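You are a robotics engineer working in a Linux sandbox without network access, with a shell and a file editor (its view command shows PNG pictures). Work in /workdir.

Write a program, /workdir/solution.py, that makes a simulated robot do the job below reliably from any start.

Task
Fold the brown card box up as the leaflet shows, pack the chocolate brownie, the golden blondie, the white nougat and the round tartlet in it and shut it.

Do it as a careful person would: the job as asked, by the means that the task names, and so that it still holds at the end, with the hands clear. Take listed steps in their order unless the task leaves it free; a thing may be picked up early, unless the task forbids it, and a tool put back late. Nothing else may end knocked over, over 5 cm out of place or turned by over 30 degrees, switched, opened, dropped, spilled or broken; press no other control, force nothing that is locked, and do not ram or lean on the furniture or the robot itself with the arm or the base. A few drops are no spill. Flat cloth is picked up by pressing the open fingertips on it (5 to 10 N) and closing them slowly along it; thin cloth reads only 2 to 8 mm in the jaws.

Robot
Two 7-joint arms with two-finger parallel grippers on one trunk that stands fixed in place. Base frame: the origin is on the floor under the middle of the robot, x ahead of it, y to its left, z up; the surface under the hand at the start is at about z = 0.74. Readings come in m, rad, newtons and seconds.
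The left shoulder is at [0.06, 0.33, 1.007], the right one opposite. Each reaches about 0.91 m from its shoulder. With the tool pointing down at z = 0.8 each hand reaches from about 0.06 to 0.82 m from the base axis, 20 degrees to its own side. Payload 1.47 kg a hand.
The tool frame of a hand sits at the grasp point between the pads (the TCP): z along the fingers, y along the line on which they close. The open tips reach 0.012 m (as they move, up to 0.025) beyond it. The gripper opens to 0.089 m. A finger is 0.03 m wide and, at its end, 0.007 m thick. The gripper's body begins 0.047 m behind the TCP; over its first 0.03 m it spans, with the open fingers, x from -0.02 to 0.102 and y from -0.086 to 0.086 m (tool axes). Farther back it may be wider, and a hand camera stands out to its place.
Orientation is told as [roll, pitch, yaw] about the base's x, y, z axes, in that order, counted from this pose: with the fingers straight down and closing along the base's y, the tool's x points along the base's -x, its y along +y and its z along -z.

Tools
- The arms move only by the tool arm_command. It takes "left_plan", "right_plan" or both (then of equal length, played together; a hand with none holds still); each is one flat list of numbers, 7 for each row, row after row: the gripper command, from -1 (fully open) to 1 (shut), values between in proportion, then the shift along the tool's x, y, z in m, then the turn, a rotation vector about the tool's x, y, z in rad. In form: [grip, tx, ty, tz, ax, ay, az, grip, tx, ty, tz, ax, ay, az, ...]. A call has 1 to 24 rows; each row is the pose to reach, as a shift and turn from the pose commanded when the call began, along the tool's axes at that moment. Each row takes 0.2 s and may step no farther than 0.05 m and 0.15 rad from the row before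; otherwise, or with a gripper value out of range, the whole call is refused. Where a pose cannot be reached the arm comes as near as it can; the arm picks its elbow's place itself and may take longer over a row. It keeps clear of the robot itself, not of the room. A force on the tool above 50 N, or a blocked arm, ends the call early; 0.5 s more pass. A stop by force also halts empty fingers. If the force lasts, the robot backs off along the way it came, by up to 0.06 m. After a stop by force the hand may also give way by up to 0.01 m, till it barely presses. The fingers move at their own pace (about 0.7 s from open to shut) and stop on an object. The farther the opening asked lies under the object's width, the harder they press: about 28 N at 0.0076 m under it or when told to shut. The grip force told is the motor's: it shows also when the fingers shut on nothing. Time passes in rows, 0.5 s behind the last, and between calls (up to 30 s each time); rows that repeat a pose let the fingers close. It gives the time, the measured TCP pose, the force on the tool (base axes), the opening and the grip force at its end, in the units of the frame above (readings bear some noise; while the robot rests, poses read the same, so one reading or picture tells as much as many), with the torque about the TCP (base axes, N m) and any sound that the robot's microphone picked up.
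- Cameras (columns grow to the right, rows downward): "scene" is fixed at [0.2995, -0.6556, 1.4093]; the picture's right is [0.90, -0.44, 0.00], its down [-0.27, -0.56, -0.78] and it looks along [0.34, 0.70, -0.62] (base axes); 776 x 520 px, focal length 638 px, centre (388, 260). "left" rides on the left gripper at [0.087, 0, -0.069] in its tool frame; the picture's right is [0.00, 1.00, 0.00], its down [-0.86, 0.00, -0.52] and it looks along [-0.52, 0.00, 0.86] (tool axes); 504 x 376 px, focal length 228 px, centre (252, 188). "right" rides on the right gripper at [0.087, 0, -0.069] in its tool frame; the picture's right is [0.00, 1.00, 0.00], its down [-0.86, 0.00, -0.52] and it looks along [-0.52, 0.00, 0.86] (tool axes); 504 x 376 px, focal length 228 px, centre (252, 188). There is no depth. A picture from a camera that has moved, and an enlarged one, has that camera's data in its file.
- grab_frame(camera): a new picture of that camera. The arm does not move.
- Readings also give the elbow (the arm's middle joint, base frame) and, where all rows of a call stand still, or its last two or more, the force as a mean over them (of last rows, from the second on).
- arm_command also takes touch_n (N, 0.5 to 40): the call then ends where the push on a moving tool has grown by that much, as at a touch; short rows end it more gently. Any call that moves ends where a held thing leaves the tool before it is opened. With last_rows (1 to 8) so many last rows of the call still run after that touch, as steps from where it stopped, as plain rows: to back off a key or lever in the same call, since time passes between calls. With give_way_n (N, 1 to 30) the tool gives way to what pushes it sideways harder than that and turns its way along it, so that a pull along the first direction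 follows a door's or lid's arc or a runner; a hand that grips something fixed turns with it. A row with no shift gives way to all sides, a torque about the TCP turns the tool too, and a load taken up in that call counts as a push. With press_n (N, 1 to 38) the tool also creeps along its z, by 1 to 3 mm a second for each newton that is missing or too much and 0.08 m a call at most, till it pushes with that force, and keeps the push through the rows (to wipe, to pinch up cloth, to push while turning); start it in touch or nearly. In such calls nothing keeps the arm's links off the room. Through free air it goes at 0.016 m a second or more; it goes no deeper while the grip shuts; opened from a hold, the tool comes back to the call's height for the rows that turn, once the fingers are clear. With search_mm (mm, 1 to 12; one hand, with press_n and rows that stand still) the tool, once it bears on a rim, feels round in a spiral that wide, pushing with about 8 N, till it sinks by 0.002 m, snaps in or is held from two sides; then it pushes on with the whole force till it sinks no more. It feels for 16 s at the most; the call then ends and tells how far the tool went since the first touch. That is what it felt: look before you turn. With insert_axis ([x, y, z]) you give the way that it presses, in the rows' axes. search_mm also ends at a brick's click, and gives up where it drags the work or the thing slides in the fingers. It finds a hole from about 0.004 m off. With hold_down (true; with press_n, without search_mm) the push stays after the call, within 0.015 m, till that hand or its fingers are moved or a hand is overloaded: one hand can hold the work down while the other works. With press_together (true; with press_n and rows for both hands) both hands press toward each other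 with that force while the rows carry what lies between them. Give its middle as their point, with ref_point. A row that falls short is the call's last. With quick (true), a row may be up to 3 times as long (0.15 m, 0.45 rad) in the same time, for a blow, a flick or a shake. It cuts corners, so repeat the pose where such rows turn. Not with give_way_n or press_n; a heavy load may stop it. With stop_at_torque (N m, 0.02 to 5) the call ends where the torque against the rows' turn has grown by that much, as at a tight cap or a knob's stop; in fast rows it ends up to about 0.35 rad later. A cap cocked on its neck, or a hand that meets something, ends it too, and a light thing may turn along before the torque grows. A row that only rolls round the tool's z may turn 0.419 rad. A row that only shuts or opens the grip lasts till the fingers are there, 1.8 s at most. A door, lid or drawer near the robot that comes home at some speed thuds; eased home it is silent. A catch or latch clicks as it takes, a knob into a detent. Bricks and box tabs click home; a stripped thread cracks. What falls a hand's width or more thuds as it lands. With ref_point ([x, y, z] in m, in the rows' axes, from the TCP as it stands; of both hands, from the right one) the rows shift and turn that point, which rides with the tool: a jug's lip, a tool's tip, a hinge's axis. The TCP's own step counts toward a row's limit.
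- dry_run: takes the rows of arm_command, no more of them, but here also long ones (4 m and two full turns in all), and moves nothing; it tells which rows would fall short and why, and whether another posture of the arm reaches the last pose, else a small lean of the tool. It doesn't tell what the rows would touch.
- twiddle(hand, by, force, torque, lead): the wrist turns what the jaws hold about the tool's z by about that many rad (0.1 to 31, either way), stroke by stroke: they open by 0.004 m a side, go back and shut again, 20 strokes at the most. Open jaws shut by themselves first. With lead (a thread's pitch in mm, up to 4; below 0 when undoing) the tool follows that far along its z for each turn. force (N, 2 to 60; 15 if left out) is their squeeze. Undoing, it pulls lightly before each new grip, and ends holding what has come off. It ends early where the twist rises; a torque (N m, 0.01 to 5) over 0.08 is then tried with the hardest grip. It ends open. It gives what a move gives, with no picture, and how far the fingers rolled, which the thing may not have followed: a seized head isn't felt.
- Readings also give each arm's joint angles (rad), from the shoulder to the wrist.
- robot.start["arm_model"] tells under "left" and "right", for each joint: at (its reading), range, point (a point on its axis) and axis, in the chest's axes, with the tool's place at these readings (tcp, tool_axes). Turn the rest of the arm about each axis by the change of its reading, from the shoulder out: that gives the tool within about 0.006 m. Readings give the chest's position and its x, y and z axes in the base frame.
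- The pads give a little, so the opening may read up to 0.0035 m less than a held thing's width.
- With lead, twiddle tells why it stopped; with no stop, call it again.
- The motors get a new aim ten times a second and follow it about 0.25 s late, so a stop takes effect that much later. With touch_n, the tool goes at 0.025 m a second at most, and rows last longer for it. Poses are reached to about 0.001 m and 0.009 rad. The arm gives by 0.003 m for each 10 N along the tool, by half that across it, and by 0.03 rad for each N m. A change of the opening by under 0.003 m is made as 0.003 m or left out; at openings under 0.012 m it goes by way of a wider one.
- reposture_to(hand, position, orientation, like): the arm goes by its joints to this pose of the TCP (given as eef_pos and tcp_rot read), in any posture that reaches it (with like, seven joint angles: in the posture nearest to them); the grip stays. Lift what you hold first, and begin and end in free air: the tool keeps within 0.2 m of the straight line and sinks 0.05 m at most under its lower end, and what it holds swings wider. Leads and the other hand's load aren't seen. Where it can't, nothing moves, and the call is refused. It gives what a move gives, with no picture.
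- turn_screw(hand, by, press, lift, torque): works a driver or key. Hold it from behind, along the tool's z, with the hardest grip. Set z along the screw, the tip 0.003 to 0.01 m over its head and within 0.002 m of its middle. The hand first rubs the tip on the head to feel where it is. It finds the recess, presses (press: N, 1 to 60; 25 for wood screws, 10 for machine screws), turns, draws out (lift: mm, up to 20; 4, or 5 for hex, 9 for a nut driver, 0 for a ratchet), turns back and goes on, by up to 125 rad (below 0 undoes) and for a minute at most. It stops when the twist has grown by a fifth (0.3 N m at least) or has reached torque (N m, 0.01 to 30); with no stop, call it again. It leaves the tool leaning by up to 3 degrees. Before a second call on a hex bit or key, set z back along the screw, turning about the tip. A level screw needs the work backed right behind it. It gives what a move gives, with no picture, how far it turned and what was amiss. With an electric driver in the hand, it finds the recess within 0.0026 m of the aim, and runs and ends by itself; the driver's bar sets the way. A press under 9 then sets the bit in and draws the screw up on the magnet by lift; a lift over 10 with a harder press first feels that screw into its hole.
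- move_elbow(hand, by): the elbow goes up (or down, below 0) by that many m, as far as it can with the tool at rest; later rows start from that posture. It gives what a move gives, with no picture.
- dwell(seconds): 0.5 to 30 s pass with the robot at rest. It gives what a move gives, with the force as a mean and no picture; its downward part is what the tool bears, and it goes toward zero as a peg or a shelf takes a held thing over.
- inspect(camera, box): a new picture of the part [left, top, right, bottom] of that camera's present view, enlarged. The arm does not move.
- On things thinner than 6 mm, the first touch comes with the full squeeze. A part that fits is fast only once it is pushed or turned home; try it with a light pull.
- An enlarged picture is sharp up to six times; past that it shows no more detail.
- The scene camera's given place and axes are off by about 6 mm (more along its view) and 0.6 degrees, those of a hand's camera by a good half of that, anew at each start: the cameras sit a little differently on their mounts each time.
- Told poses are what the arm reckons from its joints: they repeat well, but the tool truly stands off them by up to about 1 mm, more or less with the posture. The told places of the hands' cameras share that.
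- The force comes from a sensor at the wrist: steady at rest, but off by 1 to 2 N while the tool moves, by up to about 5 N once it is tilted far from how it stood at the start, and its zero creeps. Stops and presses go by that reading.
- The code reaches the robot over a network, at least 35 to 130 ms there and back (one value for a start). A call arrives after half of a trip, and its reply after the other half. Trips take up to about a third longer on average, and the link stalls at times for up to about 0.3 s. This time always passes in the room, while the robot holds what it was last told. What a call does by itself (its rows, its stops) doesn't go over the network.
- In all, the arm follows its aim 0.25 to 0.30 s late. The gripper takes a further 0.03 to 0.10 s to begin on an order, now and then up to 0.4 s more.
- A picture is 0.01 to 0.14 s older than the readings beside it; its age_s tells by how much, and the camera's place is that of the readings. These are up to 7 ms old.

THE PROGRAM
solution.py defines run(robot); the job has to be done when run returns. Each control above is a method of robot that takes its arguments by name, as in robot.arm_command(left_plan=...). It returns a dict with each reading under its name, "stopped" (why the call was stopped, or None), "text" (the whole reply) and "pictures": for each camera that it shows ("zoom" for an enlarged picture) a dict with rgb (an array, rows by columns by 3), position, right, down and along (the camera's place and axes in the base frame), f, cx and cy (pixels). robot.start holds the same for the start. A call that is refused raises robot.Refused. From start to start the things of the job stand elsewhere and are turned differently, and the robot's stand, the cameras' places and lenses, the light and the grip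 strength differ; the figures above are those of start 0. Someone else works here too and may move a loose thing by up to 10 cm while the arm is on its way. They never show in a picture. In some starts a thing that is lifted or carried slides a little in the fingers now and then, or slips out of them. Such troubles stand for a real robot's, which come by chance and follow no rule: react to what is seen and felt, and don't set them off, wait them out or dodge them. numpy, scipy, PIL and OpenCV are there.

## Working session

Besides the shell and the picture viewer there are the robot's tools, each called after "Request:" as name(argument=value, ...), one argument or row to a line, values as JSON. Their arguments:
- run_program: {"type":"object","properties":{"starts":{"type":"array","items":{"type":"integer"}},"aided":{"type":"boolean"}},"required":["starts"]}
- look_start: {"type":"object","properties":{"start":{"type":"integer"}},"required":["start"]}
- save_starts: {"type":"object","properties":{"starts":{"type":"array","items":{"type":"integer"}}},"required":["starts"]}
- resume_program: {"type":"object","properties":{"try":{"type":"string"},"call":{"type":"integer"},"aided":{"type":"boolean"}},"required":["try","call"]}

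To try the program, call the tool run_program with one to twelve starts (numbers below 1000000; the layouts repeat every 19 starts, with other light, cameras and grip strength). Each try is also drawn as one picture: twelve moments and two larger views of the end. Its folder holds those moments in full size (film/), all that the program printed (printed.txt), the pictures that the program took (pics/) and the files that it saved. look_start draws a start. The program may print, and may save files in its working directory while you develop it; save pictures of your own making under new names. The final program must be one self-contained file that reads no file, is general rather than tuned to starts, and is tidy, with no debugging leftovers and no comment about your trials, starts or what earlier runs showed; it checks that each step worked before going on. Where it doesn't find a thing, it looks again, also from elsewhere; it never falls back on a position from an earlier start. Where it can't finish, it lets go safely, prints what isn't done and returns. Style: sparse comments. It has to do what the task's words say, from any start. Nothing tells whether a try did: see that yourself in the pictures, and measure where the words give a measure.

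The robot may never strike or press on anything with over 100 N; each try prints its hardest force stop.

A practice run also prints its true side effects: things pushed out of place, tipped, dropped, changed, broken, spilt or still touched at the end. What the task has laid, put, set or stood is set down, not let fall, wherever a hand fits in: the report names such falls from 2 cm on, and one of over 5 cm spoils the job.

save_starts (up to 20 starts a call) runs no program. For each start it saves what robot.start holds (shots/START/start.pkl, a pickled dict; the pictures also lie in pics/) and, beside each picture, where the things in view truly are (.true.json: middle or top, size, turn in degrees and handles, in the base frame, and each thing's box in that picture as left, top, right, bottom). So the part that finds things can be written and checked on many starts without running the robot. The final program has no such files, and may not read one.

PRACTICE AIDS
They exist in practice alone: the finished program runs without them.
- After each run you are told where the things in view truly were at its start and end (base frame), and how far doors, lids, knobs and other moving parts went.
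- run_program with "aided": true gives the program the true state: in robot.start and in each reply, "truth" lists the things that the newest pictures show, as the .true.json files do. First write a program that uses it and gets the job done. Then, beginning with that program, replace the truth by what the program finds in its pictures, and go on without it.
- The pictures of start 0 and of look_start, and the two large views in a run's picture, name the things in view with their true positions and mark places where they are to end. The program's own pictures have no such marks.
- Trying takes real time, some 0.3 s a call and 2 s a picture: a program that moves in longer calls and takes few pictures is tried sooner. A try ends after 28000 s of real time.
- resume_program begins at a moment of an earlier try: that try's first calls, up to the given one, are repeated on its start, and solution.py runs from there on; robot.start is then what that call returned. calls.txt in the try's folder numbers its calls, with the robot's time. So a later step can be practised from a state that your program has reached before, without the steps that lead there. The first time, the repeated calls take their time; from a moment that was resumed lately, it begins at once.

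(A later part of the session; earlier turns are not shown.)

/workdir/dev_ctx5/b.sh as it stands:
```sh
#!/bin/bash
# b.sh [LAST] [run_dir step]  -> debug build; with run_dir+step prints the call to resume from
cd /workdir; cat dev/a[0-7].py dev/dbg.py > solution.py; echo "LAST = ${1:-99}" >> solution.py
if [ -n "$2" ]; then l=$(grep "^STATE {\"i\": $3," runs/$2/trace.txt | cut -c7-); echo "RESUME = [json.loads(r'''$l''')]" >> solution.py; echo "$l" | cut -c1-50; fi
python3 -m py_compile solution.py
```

Request:
run_program(
  starts=[20,28,22,24,26,29,32,36],
  aided=true,
)

```text
start 20: the program ran to its end; ended at 694 s after 397 calls; force stops 0; side effects: brownie was dropped, not set down; chocolate brownie was let fall 6 cm into its place; picture: runs/062_start20/film.png
truly, at the start (base frame, m): brown card box middle [0.587, -0.208, 0.741], turned 154.0 degrees; chocolate brownie middle [0.429, 0.156, 0.76], turned -23.0 degrees; brown card box inside top [0.586, -0.209, 0.743], turned 154.0 degrees; golden blondie middle [0.509, 0.116, 0.76], turned -33.0 degrees; white nougat middle [0.47, 0.237, 0.76], turned -30.0 degrees; round tartlet middle [0.55, 0.196, 0.76], turned -27.0 degrees; brown card box right side middle [0.489, -0.16, 0.741], turned to 0.0 degrees (shut 90.0, open 0.0); brown card box right back ear middle [0.446, -0.248, 0.741], turned to 0.0 degrees (shut 90.0, open 0.0); square board middle [0.49, 0.176, 0.745], turned -27.0 degrees; brown card box right front ear middle [0.534, -0.068, 0.741], turned to -0.0 degrees (shut 90.0, open 0.0); brown card box right lid wing middle [0.412, -0.34, 0.741], turned to 0.0 degrees (shut 90.0, open 0.0); brown card box back wall middle [0.543, -0.297, 0.741], turned to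 -0.0 degrees (shut 90.0, open 0.0); brown card box lid middle [0.502, -0.381, 0.741], turned to 0.0 degrees (shut 90.0, open 0.0); brown card box front wall middle [0.631, -0.119, 0.741], turned to -0.0 degrees (shut 90.0, open 0.0); brown card box wall top middle [0.642, -0.096, 0.741], turned to -0.0 degrees (shut 90.0, open 0.0); brown card box inner wall middle [0.654, -0.073, 0.741], turned to 0.0 degrees (shut 90.0, open 0.0)
truly, at the end (base frame, m): brown card box middle [0.494, -0.172, 0.741], turned -105.0 degrees; chocolate brownie middle [0.546, -0.158, 0.753], turned 1.0 degrees; brown card box inside top [0.496, -0.172, 0.743], turned -105.0 degrees; golden blondie middle [0.509, 0.116, 0.76], turned -33.0 degrees; white nougat middle [0.47, 0.237, 0.76], turned -30.0 degrees; round tartlet middle [0.55, 0.196, 0.76], turned -27.0 degrees; square board middle [0.49, 0.176, 0.745], turned -27.0 degrees
truly, parts that move: brown card box right side turns from 90 (shut) to 0 (open) degrees: 0 at the start, -0.1 to 141.7 on the way, 89.6 at the end; brown card box right back ear turns from 90 (shut) to 0 (open) degrees: 0 at the start, -15.9 to 160.9 on the way, 94.7 at the end; brown card box right front ear turns from 90 (shut) to 0 (open) degrees: -0 at the start, -15.9 to 149.5 on the way, 89.6 at the end; brown card box right lid wing turns from 90 (shut) to 0 (open) degrees: 0 at the start, 0 to 94.8 on the way, 54.3 at the end; brown card box back wall turns from 90 (shut) to 0 (open) degrees: -0 at the start, -2.1 to 47.8 on the way, 38.6 at the end; brown card box lid turns from 90 (shut) to 0 (open) degrees: 0 at the start, -2.2 to 4.6 on the way, -0.2 at the end; brown card box front wall turns from 90 (shut) to 0 (open) degrees: -0 at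 the start, -0.1 to 92.1 on the way, 89.4 at the end; brown card box wall top turns from 90 (shut) to 0 (open) degrees: -0 at the start, -0 to 93.8 on the way, 89 at the end
Gave up packing the chocolate brownie a hand has run into something
t=694 bw=39 fw=89 iw=90 lbe=92 lfe=90 llw=54 ls=90 lf=70 rbe=95 rfe=90 rlw=54 rs=90 wt=89 [-26, 45, 13] [-281, -62, 20] [-388, -131, 20] [-369, -43, 20]

start 28: the program ran to its end; ended at 857 s after 497 calls; force stops 0; side effects: none; picture: runs/062_start28/film.png
truly, at the start (base frame, m): brown card box middle [0.422, -0.155, 0.741], turned 172.0 degrees; chocolate brownie middle [0.443, 0.319, 0.76], turned -129.0 degrees; brown card box inside top [0.421, -0.157, 0.743], turned 172.0 degrees; golden blondie middle [0.381, 0.253, 0.76], turned -139.0 degrees; white nougat middle [0.508, 0.257, 0.76], turned -136.0 degrees; round tartlet middle [0.447, 0.191, 0.76], turned -133.0 degrees; brown card box front wall middle [0.435, -0.057, 0.741], turned to -0.0 degrees (shut 90.0, open 0.0); brown card box wall top middle [0.438, -0.031, 0.741], turned to -0.0 degrees (shut 90.0, open 0.0); brown card box inner wall middle [0.442, -0.006, 0.741], turned to 0.0 degrees (shut 90.0, open 0.0); brown card box left front ear middle [0.543, -0.069, 0.741], turned to -0.0 degrees (shut 90.0, open 0.0); brown card box left side middle [0.53, -0.17, 0.741], turned to 0.0 degrees (shut 90.0, open 0.0); brown card box right front ear middle [0.327, -0.04, 0.741], turned to -0.0 degrees (shut 90.0, open 0.0); brown card box right side middle [0.313, -0.141, 0.741], turned to 0.0 degrees (shut 90.0, open 0.0); brown card box back wall middle [0.408, -0.254, 0.741], turned to -0.0 degrees (shut 90.0, open 0.0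); square board middle [0.445, 0.255, 0.745], turned -133.0 degrees; brown card box left back ear middle [0.516, -0.268, 0.741], turned to 0.0 degrees (shut 90.0, open 0.0)
truly, at the end (base frame, m): brown card box inside top [0.438, -0.164, 0.743], turned -105.0 degrees; square board middle [0.445, 0.255, 0.745], turned -133.0 degrees; brown card box right side middle [0.414, -0.248, 0.764], turned to 89.7 degrees (shut 90.0, open 0.0); brown card box right lid wing middle [0.418, -0.245, 0.766], turned to 87.6 degrees (shut 90.0, open 0.0); brown card box right back ear middle [0.489, -0.241, 0.764], turned to 95.1 degrees (shut 90.0, open 0.0); brown card box right front ear middle [0.35, -0.202, 0.764], turned to 89.6 degrees (shut 90.0, open 0.0); brown card box lid middle [0.441, -0.165, 0.783], turned to 92.9 degrees (shut 90.0, open 0.0); brown card box left side middle [0.458, -0.08, 0.764], turned to 89.7 degrees (shut 90.0, open 0.0); brown card box left lid wing middle [0.46, -0.085, 0.766], turned to 87.6 degrees (shut 90.0, open 0.0); brown card box back wall middle [0.51, -0.183, 0.764], turned to 89.7 degrees (shut 90.0, open 0.0); brown card box wall top middle [0.365, -0.146, 0.787], turned to 85.1 degrees (shut 90.0, open 0.0); brown card box inner wall middle [0.369, -0.147, 0.765], turned to 93.9 degrees (shut 90.0, open 0.0); brown card box lid flap middle [0.372, -0.147, 0.762], turned to 87.2 degrees (shut 90.0, open 0.0); brown card box front wall middle [0.362, -0.145, 0.764], turned to 89.4 degrees (shut 90.0, open 0.0)
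truly, parts that move: brown card box front wall turns from 90 (shut) to 0 (open) degrees: -0 at the start, -0 to 91.7 on the way, 89.4 at the end; brown card box wall top turns from 90 (shut) to 0 (open) degrees: -0 at the start, -0.1 to 91.3 on the way, 85.1 at the end; brown card box inner wall turns from 90 (shut) to 0 (open) degrees: 0 at the start, 0 to 123 on the way, 93.9 at the end; brown card box left front ear turns from 90 (shut) to 0 (open) degrees: -0 at the start, -8.4 to 148.8 on the way, 89.6 at the end; brown card box left side turns from 90 (shut) to 0 (open) degrees: 0 at the start, 0 to 138.5 on the way, 89.7 at the end; brown card box right front ear turns from 90 (shut) to 0 (open) degrees: -0 at the start, -19.4 to 148 on the way, 89.6 at the end; brown card box right side turns from 90 (shut) to 0 (open) degrees: 0 at the start, 0 to 143 on the way, 89.7 at the end; brown card box back wall turns from 90 (shut) to 0 (open) degrees: -0 at the start, -2.1 to 90.7 on the way, 89.7 at the end
t=857 bw=90 fw=89 iw=94 lbe=95 lfe=90 llw=88 ls=90 lid=93 lf=87 rbe=95 rfe=90 rlw=88 rs=90 wt=85 [35, 36, 13] [-33, 36, 13] [34, -22, 13] [-34, -25, 13]

start 22: the program ran to its end; ended at 803 s after 484 calls; force stops 0; side effects: round tartlet was let fall 3 cm into its place; picture: runs/062_start22/film.png
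truly, at the start (base frame, m): brown card box middle [0.493, -0.055, 0.741], turned -148.0 degrees; chocolate brownie middle [0.401, 0.326, 0.76], turned -67.0 degrees; brown card box inside top [0.494, -0.056, 0.743], turned -148.0 degrees; golden blondie middle [0.43, 0.241, 0.76], turned -77.0 degrees; white nougat middle [0.486, 0.356, 0.76], turned -74.0 degrees; round tartlet middle [0.515, 0.27, 0.76], turned -71.0 degrees; brown card box front wall middle [0.44, 0.029, 0.741], turned to -0.0 degrees (shut 90.0, open 0.0); brown card box wall top middle [0.426, 0.051, 0.741], turned to -0.0 degrees (shut 90.0, open 0.0); brown card box right side middle [0.4, -0.113, 0.741], turned to 0.0 degrees (shut 90.0, open 0.0); brown card box right front ear middle [0.347, -0.027, 0.741], turned to -0.0 degrees (shut 90.0, open 0.0); brown card box inner wall middle [0.413, 0.073, 0.741], turned to 0.0 degrees (shut 90.0, open 0.0); brown card box left side middle [0.585, 0.003, 0.741], turned to 0.0 degrees (shut 90.0, open 0.0); brown card box back wall middle [0.546, -0.139, 0.741], turned to -0.0 degrees (shut 90.0, open 0.0); brown card box left front ear middle [0.531, 0.089, 0.741], turned to -0.0 degrees (shut 90.0, open 0.0); brown card box right back ear middle [0.453, -0.196, 0.741], turned to 0.0 degrees (shut 90.0, open 0.0); brown card box left back ear middle [0.638, -0.081, 0.741], turned to 0.0 degrees (shut 90.0, open 0.0)
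truly, at the end (base frame, m): brown card box middle [0.495, -0.169, 0.741], turned -105.0 degrees; chocolate brownie middle [0.515, -0.211, 0.753], turned -105.0 degrees; brown card box inside top [0.496, -0.169, 0.743], turned -105.0 degrees; golden blondie middle [0.539, -0.144, 0.753], turned -105.0 degrees; white nougat middle [0.46, -0.195, 0.753], turned -105.0 degrees; round tartlet middle [0.508, 0.077, 0.763], turned -50.0 degrees; brown card box wall top middle [0.424, -0.15, 0.787], turned to 89.0 degrees (shut 90.0, open 0.0); brown card box front wall middle [0.421, -0.149, 0.764], turned to 89.3 degrees (shut 90.0, open 0.0); brown card box inner wall middle [0.427, -0.151, 0.764], turned to 90.1 degrees (shut 90.0, open 0.0); brown card box left side middle [0.517, -0.085, 0.764], turned to 89.7 degrees (shut 90.0, open 0.0)
truly, parts that move: brown card box front wall turns from 90 (shut) to 0 (open) degrees: -0 at the start, -0.1 to 92.2 on the way, 89.3 at the end; brown card box wall top turns from 90 (shut) to 0 (open) degrees: -0 at the start, -0 to 93.9 on the way, 89 at the end; brown card box right side turns from 90 (shut) to 0 (open) degrees: 0 at the start, 0 to 141.1 on the way, 89.7 at the end; brown card box right front ear turns from 90 (shut) to 0 (open) degrees: -0 at the start, -13.9 to 147.8 on the way, 89.6 at the end; brown card box inner wall turns from 90 (shut) to 0 (open) degrees: 0 at the start, 0 to 123.9 on the way, 90.1 at the end; brown card box left side turns from 90 (shut) to 0 (open) degrees: 0 at the start, 0 to 138.7 on the way, 89.7 at the end; brown card box back wall turns from 90 (shut) to 0 (open) degrees: -0 at the start, -2.1 to 47.5 on the way, 38.9 at the end; brown card box left front ear turns from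 90 (shut) to 0 (open) degrees: -0 at the start, -9 to 148.7 on the way, 89.6 at the end
Gave up packing the round tartlet the round tartlet is not to be seen
t=803 bw=39 fw=89 iw=90 lbe=97 lfe=90 llw=55 ls=90 lf=70 rbe=95 rfe=90 rlw=54 rs=90 wt=89 [34, 30, 13] [-37, 36, 13] [33, -27, 13] [-242, -51, 23]

start 24: the program ran to its end; ended at 921 s after 565 calls; force stops 0; side effects: none; picture: runs/062_start24/film.png
truly, at the start (base frame, m): brown card box middle [0.587, -0.106, 0.741], turned 179.0 degrees; chocolate brownie middle [0.61, 0.195, 0.76], turned 34.0 degrees; brown card box inside top [0.587, -0.107, 0.743], turned 179.0 degrees; golden blondie middle [0.688, 0.24, 0.76], turned 24.0 degrees; white nougat middle [0.565, 0.273, 0.76], turned 27.0 degrees; round tartlet middle [0.642, 0.318, 0.76], turned 30.0 degrees; square board middle [0.626, 0.256, 0.745], turned 30.0 degrees; brown card box right side middle [0.477, -0.104, 0.741], turned to 0.0 degrees (shut 90.0, open 0.0); brown card box right front ear middle [0.479, -0.003, 0.741], turned to -0.0 degrees (shut 90.0, open 0.0); brown card box right back ear middle [0.477, -0.203, 0.741], turned to 0.0 degrees (shut 90.0, open 0.0); brown card box inner wall middle [0.588, 0.045, 0.741], turned to 0.0 degrees (shut 90.0, open 0.0); brown card box front wall middle [0.588, -0.006, 0.741], turned to -0.0 degrees (shut 90.0, open 0.0); brown card box wall top middle [0.588, 0.019, 0.741], turned to -0.0 degrees (shut 90.0, open 0.0); brown card box back wall middle [0.585, -0.205, 0.741], turned to -0.0 degrees (shut 90.0, open 0.0); brown card box right lid wing middle [0.485, -0.301, 0.741], turned to 0.0 degrees (shut 90.0, open 0.0)
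truly, at the end (base frame, m): brown card box inside top [0.469, -0.164, 0.743], turned -105.0 degrees; brown card box right side middle [0.444, -0.247, 0.764], turned to 89.7 degrees (shut 90.0, open 0.0); brown card box right lid wing middle [0.448, -0.244, 0.766], turned to 87.6 degrees (shut 90.0, open 0.0); square board middle [0.626, 0.256, 0.745], turned 30.0 degrees; brown card box right back ear middle [0.519, -0.242, 0.764], turned to 96.0 degrees (shut 90.0, open 0.0); brown card box right front ear middle [0.381, -0.2, 0.764], turned to 89.6 degrees (shut 90.0, open 0.0); brown card box lid middle [0.472, -0.165, 0.783], turned to 92.6 degrees (shut 90.0, open 0.0); brown card box left side middle [0.49, -0.08, 0.764], turned to 89.7 degrees (shut 90.0, open 0.0); brown card box left lid wing middle [0.492, -0.085, 0.766], turned to 87.6 degrees (shut 90.0, open 0.0); brown card box wall top middle [0.396, -0.144, 0.787], turned to 80.4 degrees (shut 90.0, open 0.0); brown card box back wall middle [0.541, -0.184, 0.764], turned to 90.1 degrees (shut 90.0, open 0.0); brown card box inner wall middle [0.4, -0.145, 0.765], turned to 98.6 degrees (shut 90.0, open 0.0); brown card box lid flap middle [0.403, -0.146, 0.762], turned to 87.7 degrees (shut 90.0, open 0.0); brown card box front wall middle [0.393, -0.143, 0.764], turned to 89.4 degrees (shut 90.0, open 0.0)
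truly, parts that move: brown card box right side turns from 90 (shut) to 0 (open) degrees: 0 at the start, 0 to 139.1 on the way, 89.7 at the end; brown card box right front ear turns from 90 (shut) to 0 (open) degrees: -0 at the start, -9.8 to 147.6 on the way, 89.6 at the end; brown card box right back ear turns from 90 (shut) to 0 (open) degrees: 0 at the start, -9.8 to 163.1 on the way, 96 at the end; brown card box inner wall turns from 90 (shut) to 0 (open) degrees: 0 at the start, 0 to 123.2 on the way, 98.6 at the end; brown card box front wall turns from 90 (shut) to 0 (open) degrees: -0 at the start, -0.1 to 92.7 on the way, 89.4 at the end; brown card box wall top turns from 90 (shut) to 0 (open) degrees: -0 at the start, -0 to 85.5 on the way, 80.4 at the end; brown card box back wall turns from 90 (shut) to 0 (open) degrees: -0 at the start, -2.1 to 90.7 on the way, 90.1 at the end; brown card box right lid wing turns from 90 (shut) to 0 (open) degrees: 0 at the start, 0 to 101.5 on the way, 87.6 at the end
t=921 bw=90 fw=89 iw=99 lbe=95 lfe=90 llw=88 ls=90 lid=93 lf=88 rbe=96 rfe=90 rlw=88 rs=90 wt=80 [35, 36, 13] [-33, 36, 13] [37, -22, 13] [-34, -28, 13]

start 26: the program ran to its end; ended at 441 s after 272 calls; force stops 0; side effects: none; picture: runs/062_start26/film.png
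truly, at the start (base frame, m): brown card box middle [0.46, -0.278, 0.741], turned 177.0 degrees; chocolate brownie middle [0.597, 0.132, 0.76], turned 130.0 degrees; brown card box inside top [0.46, -0.279, 0.743], turned 177.0 degrees; golden blondie middle [0.544, 0.205, 0.76], turned 120.0 degrees; white nougat middle [0.525, 0.079, 0.76], turned 123.0 degrees; round tartlet middle [0.472, 0.152, 0.76], turned 126.0 degrees; brown card box front wall middle [0.466, -0.179, 0.741], turned to -0.0 degrees (shut 90.0, open 0.0); brown card box wall top middle [0.468, -0.153, 0.741], turned to -0.0 degrees (shut 90.0, open 0.0); brown card box right front ear middle [0.357, -0.17, 0.741], turned to -0.0 degrees (shut 90.0, open 0.0); brown card box inner wall middle [0.469, -0.127, 0.741], turned to 0.0 degrees (shut 90.0, open 0.0); brown card box right side middle [0.351, -0.271, 0.741], turned to 0.0 degrees (shut 90.0, open 0.0); brown card box left front ear middle [0.575, -0.183, 0.741], turned to -0.0 degrees (shut 90.0, open 0.0); square board middle [0.534, 0.142, 0.745], turned 126.0 degrees; brown card box left side middle [0.569, -0.284, 0.741], turned to 0.0 degrees (shut 90.0, open 0.0); brown card box back wall middle [0.454, -0.377, 0.741], turned to -0.0 degrees (shut 90.0, open 0.0); brown card box right back ear middle [0.345, -0.37, 0.741], turned to 0.0 degrees (shut 90.0, open 0.0)
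truly, at the end (base frame, m): brown card box middle [0.51, -0.187, 0.742], turned -105.0 degrees; chocolate brownie middle [0.597, 0.132, 0.76], turned 130.0 degrees; brown card box inside top [0.511, -0.187, 0.743], turned -105.0 degrees; golden blondie middle [0.544, 0.205, 0.76], turned 120.0 degrees; white nougat middle [0.525, 0.079, 0.76], turned 123.0 degrees; brown card box wall top middle [0.438, -0.169, 0.787], turned to 79.4 degrees (shut 90.0, open 0.0); brown card box left front ear middle [0.453, -0.112, 0.765], turned to 89.6 degrees (shut 90.0, open 0.0); brown card box inner wall middle [0.442, -0.17, 0.766], turned to 99.5 degrees (shut 90.0, open 0.0); brown card box front wall middle [0.435, -0.168, 0.764], turned to 89.5 degrees (shut 90.0, open 0.0); brown card box right front ear middle [0.424, -0.225, 0.765], turned to 89.6 degrees (shut 90.0, open 0.0); brown card box left side middle [0.531, -0.103, 0.764], turned to 88.8 degrees (shut 90.0, open 0.0); brown card box right side middle [0.488, -0.271, 0.764], turned to 88.8 degrees (shut 90.0, open 0.0); brown card box right back ear middle [0.563, -0.264, 0.765], turned to 95.0 degrees (shut 90.0, open 0.0); brown card box left back ear middle [0.594, -0.145, 0.765], turned to 95.2 degrees (shut 90.0, open 0.0); brown card box back wall middle [0.606, -0.212, 0.742], turned to -0.1 degrees (shut 90.0, open 0.0); brown card box right lid wing middle [0.675, -0.332, 0.742], turned to 0.0 degrees (shut 90.0, open 0.0)
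truly, parts that move: brown card box front wall turns from 90 (shut) to 0 (open) degrees: -0 at the start, -0.1 to 92.4 on the way, 89.5 at the end; brown card box wall top turns from 90 (shut) to 0 (open) degrees: -0 at the start, -0 to 81.1 on the way, 79.4 at the end; brown card box right front ear turns from 90 (shut) to 0 (open) degrees: -0 at the start, -16.5 to 148.9 on the way, 89.6 at the end; brown card box inner wall turns from 90 (shut) to 0 (open) degrees: 0 at the start, 0 to 123.4 on the way, 99.5 at the end; brown card box right side turns from 90 (shut) to 0 (open) degrees: 0 at the start, 0 to 141.9 on the way, 88.8 at the end; brown card box left front ear turns from 90 (shut) to 0 (open) degrees: -0 at the start, -8.5 to 148.7 on the way, 89.6 at the end; brown card box left side turns from 90 (shut) to 0 (open) degrees: 0 at the start, 0 to 138.5 on the way, 88.8 at the end; brown card box back wall turns from 90 (shut) to 0 (open) degrees: -0 at the start, -1 to -0 on the way, -0.1 at the end
Gave up locking the front wall the check afterwards fails
t=441 fw=90 iw=100 lbe=95 lfe=90 ls=89 rbe=95 rfe=90 rs=89 wt=79 [-331, 3, 20] [-388, -67, 20] [-261, -53, 20] [-319, -123, 20]

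start 29: the program ran to its end; ended at 970 s after 600 calls; force stops 0; side effects: tartlet was dropped, not set down; round tartlet was let fall 6 cm into its place; picture: runs/062_start29/film.png
truly, at the start (base frame, m): brown card box middle [0.623, -0.272, 0.741], turned -155.0 degrees; chocolate brownie middle [0.675, 0.223, 0.76], turned 173.0 degrees; brown card box inside top [0.624, -0.273, 0.743], turned -155.0 degrees; golden blondie middle [0.587, 0.24, 0.76], turned 163.0 degrees; white nougat middle [0.659, 0.135, 0.76], turned 166.0 degrees; round tartlet middle [0.57, 0.151, 0.76], turned 169.0 degrees; square board middle [0.623, 0.187, 0.745], turned 169.0 degrees; brown card box right front ear middle [0.482, -0.225, 0.741], turned to -0.0 degrees (shut 90.0, open 0.0); brown card box inner wall middle [0.56, -0.135, 0.741], turned to 0.0 degrees (shut 90.0, open 0.0); brown card box wall top middle [0.571, -0.158, 0.741], turned to -0.0 degrees (shut 90.0, open 0.0); brown card box front wall middle [0.582, -0.181, 0.741], turned to -0.0 degrees (shut 90.0, open 0.0); brown card box right side middle [0.524, -0.317, 0.741], turned to 0.0 degrees (shut 90.0, open 0.0); brown card box left front ear middle [0.68, -0.134, 0.741], turned to -0.0 degrees (shut 90.0, open 0.0); brown card box right back ear middle [0.566, -0.407, 0.741], turned to 0.0 degrees (shut 90.0, open 0.0); brown card box back wall middle [0.665, -0.362, 0.741], turned to -0.0 degrees (shut 90.0, open 0.0); brown card box left side middle [0.722, -0.226, 0.741], turned to 0.0 degrees (shut 90.0, open 0.0)
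truly, at the end (base frame, m): brown card box middle [0.535, -0.17, 0.741], turned -106.0 degrees; chocolate brownie middle [0.558, -0.212, 0.753], turned -106.0 degrees; brown card box inside top [0.537, -0.17, 0.743], turned -106.0 degrees; golden blondie middle [0.576, -0.147, 0.753], turned 164.0 degrees; white nougat middle [0.5, -0.197, 0.753], turned 165.0 degrees; round tartlet middle [0.532, -0.013, 0.75], turned -170.0 degrees; brown card box wall top middle [0.464, -0.15, 0.787], turned to 87.3 degrees (shut 90.0, open 0.0); brown card box left front ear middle [0.48, -0.094, 0.764], turned to 89.6 degrees (shut 90.0, open 0.0); brown card box front wall middle [0.461, -0.149, 0.764], turned to 89.4 degrees (shut 90.0, open 0.0); brown card box inner wall middle [0.468, -0.151, 0.765], turned to 91.8 degrees (shut 90.0, open 0.0); brown card box left side middle [0.558, -0.086, 0.764], turned to 89.3 degrees (shut 90.0, open 0.0)
truly, parts that move: brown card box right front ear turns from 90 (shut) to 0 (open) degrees: -0 at the start, -12.1 to 147.4 on the way, 89.6 at the end; brown card box inner wall turns from 90 (shut) to 0 (open) degrees: 0 at the start, 0 to 124.3 on the way, 91.8 at the end; brown card box wall top turns from 90 (shut) to 0 (open) degrees: -0 at the start, -0 to 92 on the way, 87.3 at the end; brown card box front wall turns from 90 (shut) to 0 (open) degrees: -0 at the start, -0.1 to 91.7 on the way, 89.4 at the end; brown card box right side turns from 90 (shut) to 0 (open) degrees: 0 at the start, 0 to 140.2 on the way, 89.4 at the end; brown card box left front ear turns from 90 (shut) to 0 (open) degrees: -0 at the start, -10.6 to 148 on the way, 89.6 at the end; brown card box right back ear turns from 90 (shut) to 0 (open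) degrees: 0 at the start, -12.1 to 161.4 on the way, 95 at the end; brown card box back wall turns from 90 (shut) to 0 (open) degrees: -0 at the start, -2.1 to 45.4 on the way, 38.6 at the end
Gave up packing the round tartlet the round tartlet is not to be seen
t=970 bw=39 fw=89 iw=92 lbe=96 lfe=90 llw=54 ls=89 lf=70 rbe=95 rfe=90 rlw=54 rs=89 wt=87 [34, 35, 13] [-33, 34, 13] [36, -25, 13] [-150, -45, 10]

start 32: the program ran to its end; ended at 736 s after 422 calls; force stops 0; side effects: none; picture: runs/062_start32/film.png
truly, at the start (base frame, m): brown card box middle [0.437, -0.13, 0.741], turned -73.0 degrees; chocolate brownie middle [0.457, 0.206, 0.76], turned -108.0 degrees; brown card box inside top [0.439, -0.129, 0.743], turned -73.0 degrees; golden blondie middle [0.423, 0.123, 0.76], turned -118.0 degrees; white nougat middle [0.54, 0.172, 0.76], turned -115.0 degrees; round tartlet middle [0.506, 0.089, 0.76], turned -112.0 degrees; brown card box right side middle [0.468, -0.234, 0.741], turned to 0.0 degrees (shut 90.0, open 0.0); brown card box right front ear middle [0.371, -0.263, 0.741], turned to -0.0 degrees (shut 90.0, open 0.0); brown card box front wall middle [0.342, -0.158, 0.741], turned to -0.0 degrees (shut 90.0, open 0.0); square board middle [0.481, 0.147, 0.745], turned -112.0 degrees; brown card box wall top middle [0.317, -0.165, 0.741], turned to -0.0 degrees (shut 90.0, open 0.0); brown card box inner wall middle [0.293, -0.173, 0.741], turned to 0.0 degrees (shut 90.0, open 0.0); brown card box right back ear middle [0.563, -0.206, 0.741], turned to 0.0 degrees (shut 90.0, open 0.0); brown card box back wall middle [0.532, -0.102, 0.741], turned to -0.0 degrees (shut 90.0, open 0.0); brown card box left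 side middle [0.406, -0.025, 0.741], turned to 0.0 degrees (shut 90.0, open 0.0); brown card box left front ear middle [0.309, -0.054, 0.741], turned to -0.0 degrees (shut 90.0, open 0.0)
truly, at the end (base frame, m): brown card box middle [0.473, -0.165, 0.741], turned -105.0 degrees; brown card box inside top [0.474, -0.165, 0.743], turned -105.0 degrees; square board middle [0.481, 0.147, 0.745], turned -112.0 degrees; brown card box right side middle [0.451, -0.249, 0.764], turned to 89.7 degrees (shut 90.0, open 0.0); brown card box right lid wing middle [0.455, -0.246, 0.766], turned to 87.6 degrees (shut 90.0, open 0.0); brown card box right back ear middle [0.526, -0.242, 0.764], turned to 95.4 degrees (shut 90.0, open 0.0); brown card box right front ear middle [0.387, -0.203, 0.764], turned to 89.6 degrees (shut 90.0, open 0.0); brown card box lid middle [0.478, -0.166, 0.783], turned to 92.8 degrees (shut 90.0, open 0.0); brown card box left side middle [0.494, -0.081, 0.764], turned to 89.7 degrees (shut 90.0, open 0.0); brown card box left lid wing middle [0.496, -0.086, 0.766], turned to 87.6 degrees (shut 90.0, open 0.0); brown card box wall top middle [0.402, -0.146, 0.787], turned to 83.2 degrees (shut 90.0, open 0.0); brown card box back wall middle [0.547, -0.184, 0.764], turned to 89.9 degrees (shut 90.0, open 0.0); brown card box inner wall middle [0.405, -0.147, 0.765], turned to 95.8 degrees (shut 90.0, open 0.0); brown card box lid flap middle [0.409, -0.148, 0.762], turned to 87.4 degrees (shut 90.0, open 0.0); brown card box front wall middle [0.398, -0.146, 0.764], turned to 89.4 degrees (shut 90.0, open 0.0)
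truly, parts that move: brown card box right side turns from 90 (shut) to 0 (open) degrees: 0 at the start, 0 to 142 on the way, 89.7 at the end; brown card box right front ear turns from 90 (shut) to 0 (open) degrees: -0 at the start, -16.8 to 148.5 on the way, 89.6 at the end; brown card box front wall turns from 90 (shut) to 0 (open) degrees: -0 at the start, -0.1 to 91.7 on the way, 89.4 at the end; brown card box wall top turns from 90 (shut) to 0 (open) degrees: -0 at the start, -0 to 88.3 on the way, 83.2 at the end; brown card box inner wall turns from 90 (shut) to 0 (open) degrees: 0 at the start, 0 to 124.3 on the way, 95.8 at the end; brown card box right back ear turns from 90 (shut) to 0 (open) degrees: 0 at the start, -16.8 to 161.5 on the way, 95.4 at the end; brown card box back wall turns from 90 (shut) to 0 (open) degrees: -0 at the start, -2.1 to 90.7 on the way, 89.9 at the end; brown card box left side turns from 90 (shut) to 0 (open) degrees: 0 at the start, 0 to 140 on the way, 89.7 at the end
t=736 bw=90 fw=89 iw=96 lbe=95 lfe=90 llw=88 ls=90 lid=93 lf=87 rbe=95 rfe=90 rlw=88 rs=90 wt=83 [35, 37, 13] [-33, 37, 13] [35, -23, 13] [-34, -27, 13]

start 36: the program ran to its end; ended at 818 s after 485 calls; force stops 0; side effects: none; picture: runs/062_start36/film.png
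truly, at the start (base frame, m): brown card box middle [0.605, -0.15, 0.741], turned -121.0 degrees; chocolate brownie middle [0.739, 0.14, 0.76], turned 128.0 degrees; brown card box inside top [0.606, -0.151, 0.743], turned -121.0 degrees; golden blondie middle [0.69, 0.215, 0.76], turned 118.0 degrees; white nougat middle [0.664, 0.09, 0.76], turned 121.0 degrees; round tartlet middle [0.615, 0.165, 0.76], turned 124.0 degrees; brown card box right front ear middle [0.462, -0.192, 0.741], turned to -0.0 degrees (shut 90.0, open 0.0); brown card box inner wall middle [0.475, -0.074, 0.741], turned to 0.0 degrees (shut 90.0, open 0.0); brown card box wall top middle [0.497, -0.086, 0.741], turned to -0.0 degrees (shut 90.0, open 0.0); brown card box front wall middle [0.519, -0.1, 0.741], turned to -0.0 degrees (shut 90.0, open 0.0); brown card box right side middle [0.549, -0.244, 0.741], turned to 0.0 degrees (shut 90.0, open 0.0); brown card box left front ear middle [0.572, -0.004, 0.741], turned to -0.0 degrees (shut 90.0, open 0.0); brown card box right back ear middle [0.634, -0.294, 0.741], turned to 0.0 degrees (shut 90.0, open 0.0); brown card box left side middle [0.66, -0.056, 0.741], turned to 0.0 degrees (shut 90.0, open 0.0); brown card box back wall middle [0.69, -0.201, 0.741], turned to -0.0 degrees (shut 90.0, open 0.0); square board middle [0.677, 0.152, 0.745], turned 124.0 degrees
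truly, at the end (base frame, m): brown card box inside top [0.475, -0.166, 0.743], turned -106.0 degrees; brown card box right side middle [0.449, -0.249, 0.764], turned to 89.7 degrees (shut 90.0, open 0.0); brown card box right lid wing middle [0.453, -0.246, 0.766], turned to 87.6 degrees (shut 90.0, open 0.0); brown card box right back ear middle [0.524, -0.244, 0.764], turned to 96.2 degrees (shut 90.0, open 0.0); brown card box right front ear middle [0.387, -0.201, 0.764], turned to 89.6 degrees (shut 90.0, open 0.0); square board middle [0.677, 0.152, 0.745], turned 124.0 degrees; brown card box lid middle [0.478, -0.167, 0.783], turned to 92.3 degrees (shut 90.0, open 0.0); brown card box left side middle [0.497, -0.082, 0.764], turned to 89.8 degrees (shut 90.0, open 0.0); brown card box left lid wing middle [0.498, -0.087, 0.766], turned to 87.6 degrees (shut 90.0, open 0.0); brown card box wall top middle [0.402, -0.145, 0.787], turned to 81.5 degrees (shut 90.0, open 0.0); brown card box back wall middle [0.547, -0.186, 0.764], turned to 90.3 degrees (shut 90.0, open 0.0); brown card box inner wall middle [0.406, -0.146, 0.765], turned to 97.5 degrees (shut 90.0, open 0.0); brown card box lid flap middle [0.409, -0.147, 0.762], turned to 88.0 degrees (shut 90.0, open 0.0); brown card box front wall middle [0.399, -0.144, 0.764], turned to 89.4 degrees (shut 90.0, open 0.0)
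truly, parts that move: brown card box right front ear turns from 90 (shut) to 0 (open) degrees: -0 at the start, -13.6 to 148.5 on the way, 89.6 at the end; brown card box inner wall turns from 90 (shut) to 0 (open) degrees: 0 at the start, 0 to 123.9 on the way, 97.5 at the end; brown card box wall top turns from 90 (shut) to 0 (open) degrees: -0 at the start, -0 to 86.2 on the way, 81.5 at the end; brown card box front wall turns from 90 (shut) to 0 (open) degrees: -0 at the start, -0.1 to 92.3 on the way, 89.4 at the end; brown card box right side turns from 90 (shut) to 0 (open) degrees: 0 at the start, 0 to 140.9 on the way, 89.7 at the end; brown card box left front ear turns from 90 (shut) to 0 (open) degrees: -0 at the start, -10.4 to 148.6 on the way, 89.6 at the end; brown card box right back ear turns from 90 (shut) to 0 (open) degrees: 0 at the start, -13.5 to 161.1 on the way, 96.2 at the end; brown card box left side turns from 90 (shut) to 0 (open) degrees: 0 at the start, 0 to 139.4 on the way, 89.8 at the end
t=818 bw=90 fw=89 iw=98 lbe=97 lfe=90 llw=88 ls=90 lid=92 lf=88 rbe=96 rfe=90 rlw=88 rs=90 wt=82 [34, 36, 13] [-34, 36, 13] [35, -21, 13] [-33, -26, 13]
```

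```bash
cd /workdir; ls; ls dev; wc -l dev/a[0-7].py; cat dev/sum.sh; cat dev/b.sh; ls -d tries/* 2>/dev/null | tail -15
```

```text
__pycache__
dev
dev_ctx3
dev_ctx4
dev_ctx5
dev_ctx6
pics
runs
shots
solution.py
start0
view
a0.py
a1.py
a2.py
a3.py
a4.py
a5.py
a6.py
a7.py
b.sh
core.py
d0.py
data.py
dbg.py
ed.py
fake.py
last.sh
mk.sh
mont.py
mounts.pkl
old
ortho.py
p.sh
poses.json
s0.py
s1.py
s2.py
s3.py
s4.py
s5.py
show.py
showi.py
smoke.py
sum.sh
t1.py
t2.py
t3.py
top.py
trk.py
v1.py
x1.py
  287 dev/a0.py
   79 dev/a1.py
  169 dev/a2.py
   67 dev/a3.py
  206 dev/a4.py
  174 dev/a5.py
  319 dev/a6.py
   48 dev/a7.py
 1349 total
#!/bin/bash
# sum.sh run -> one compact block per start
for d in /workdir/runs/$1_start*; do echo "## ${d##*_} $(grep '^== 99' $d/trace.txt | cut -d' ' -f4- | cut -c1-150)"; 
awk '/^==/{s=$2} /FAIL|WRONG|!!/ && !/heard: click, click$/ && !/stopped in row [0-9]* .left hand.: the force on the tool changed/ {print s": "$0}' $d/trace.txt | sed -E 's/(left|right) hand out of reach, approached as far as the arm can/OOR-\1/; s/ +/ /g; s/\|[lr]\[[^|!]*//g; s/(brownie|blondie|tartlet|nougat|box)\[[^ ]* //g' | cut -c1-150 | uniq | head -${2:-8}; done
#!/bin/bash
# b.sh [LAST] [run_dir step]...  -> debug build; with run_dir+step prints the call to resume from
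cd /workdir; cat dev/a[0-7].py dev/dbg.py > solution.py; echo "LAST = ${1:-99}" >> solution.py; shift
while [ -n "$1" ]; do l=$(grep "^STATE {\"i\": $2," runs/$1/trace.txt | cut -c7-); echo "RESUME.append(json.loads(r'''$l'''))" >> solution.py; echo "$l" | cut -c1-50; shift 2; done
python3 -m py_compile solution.py
```

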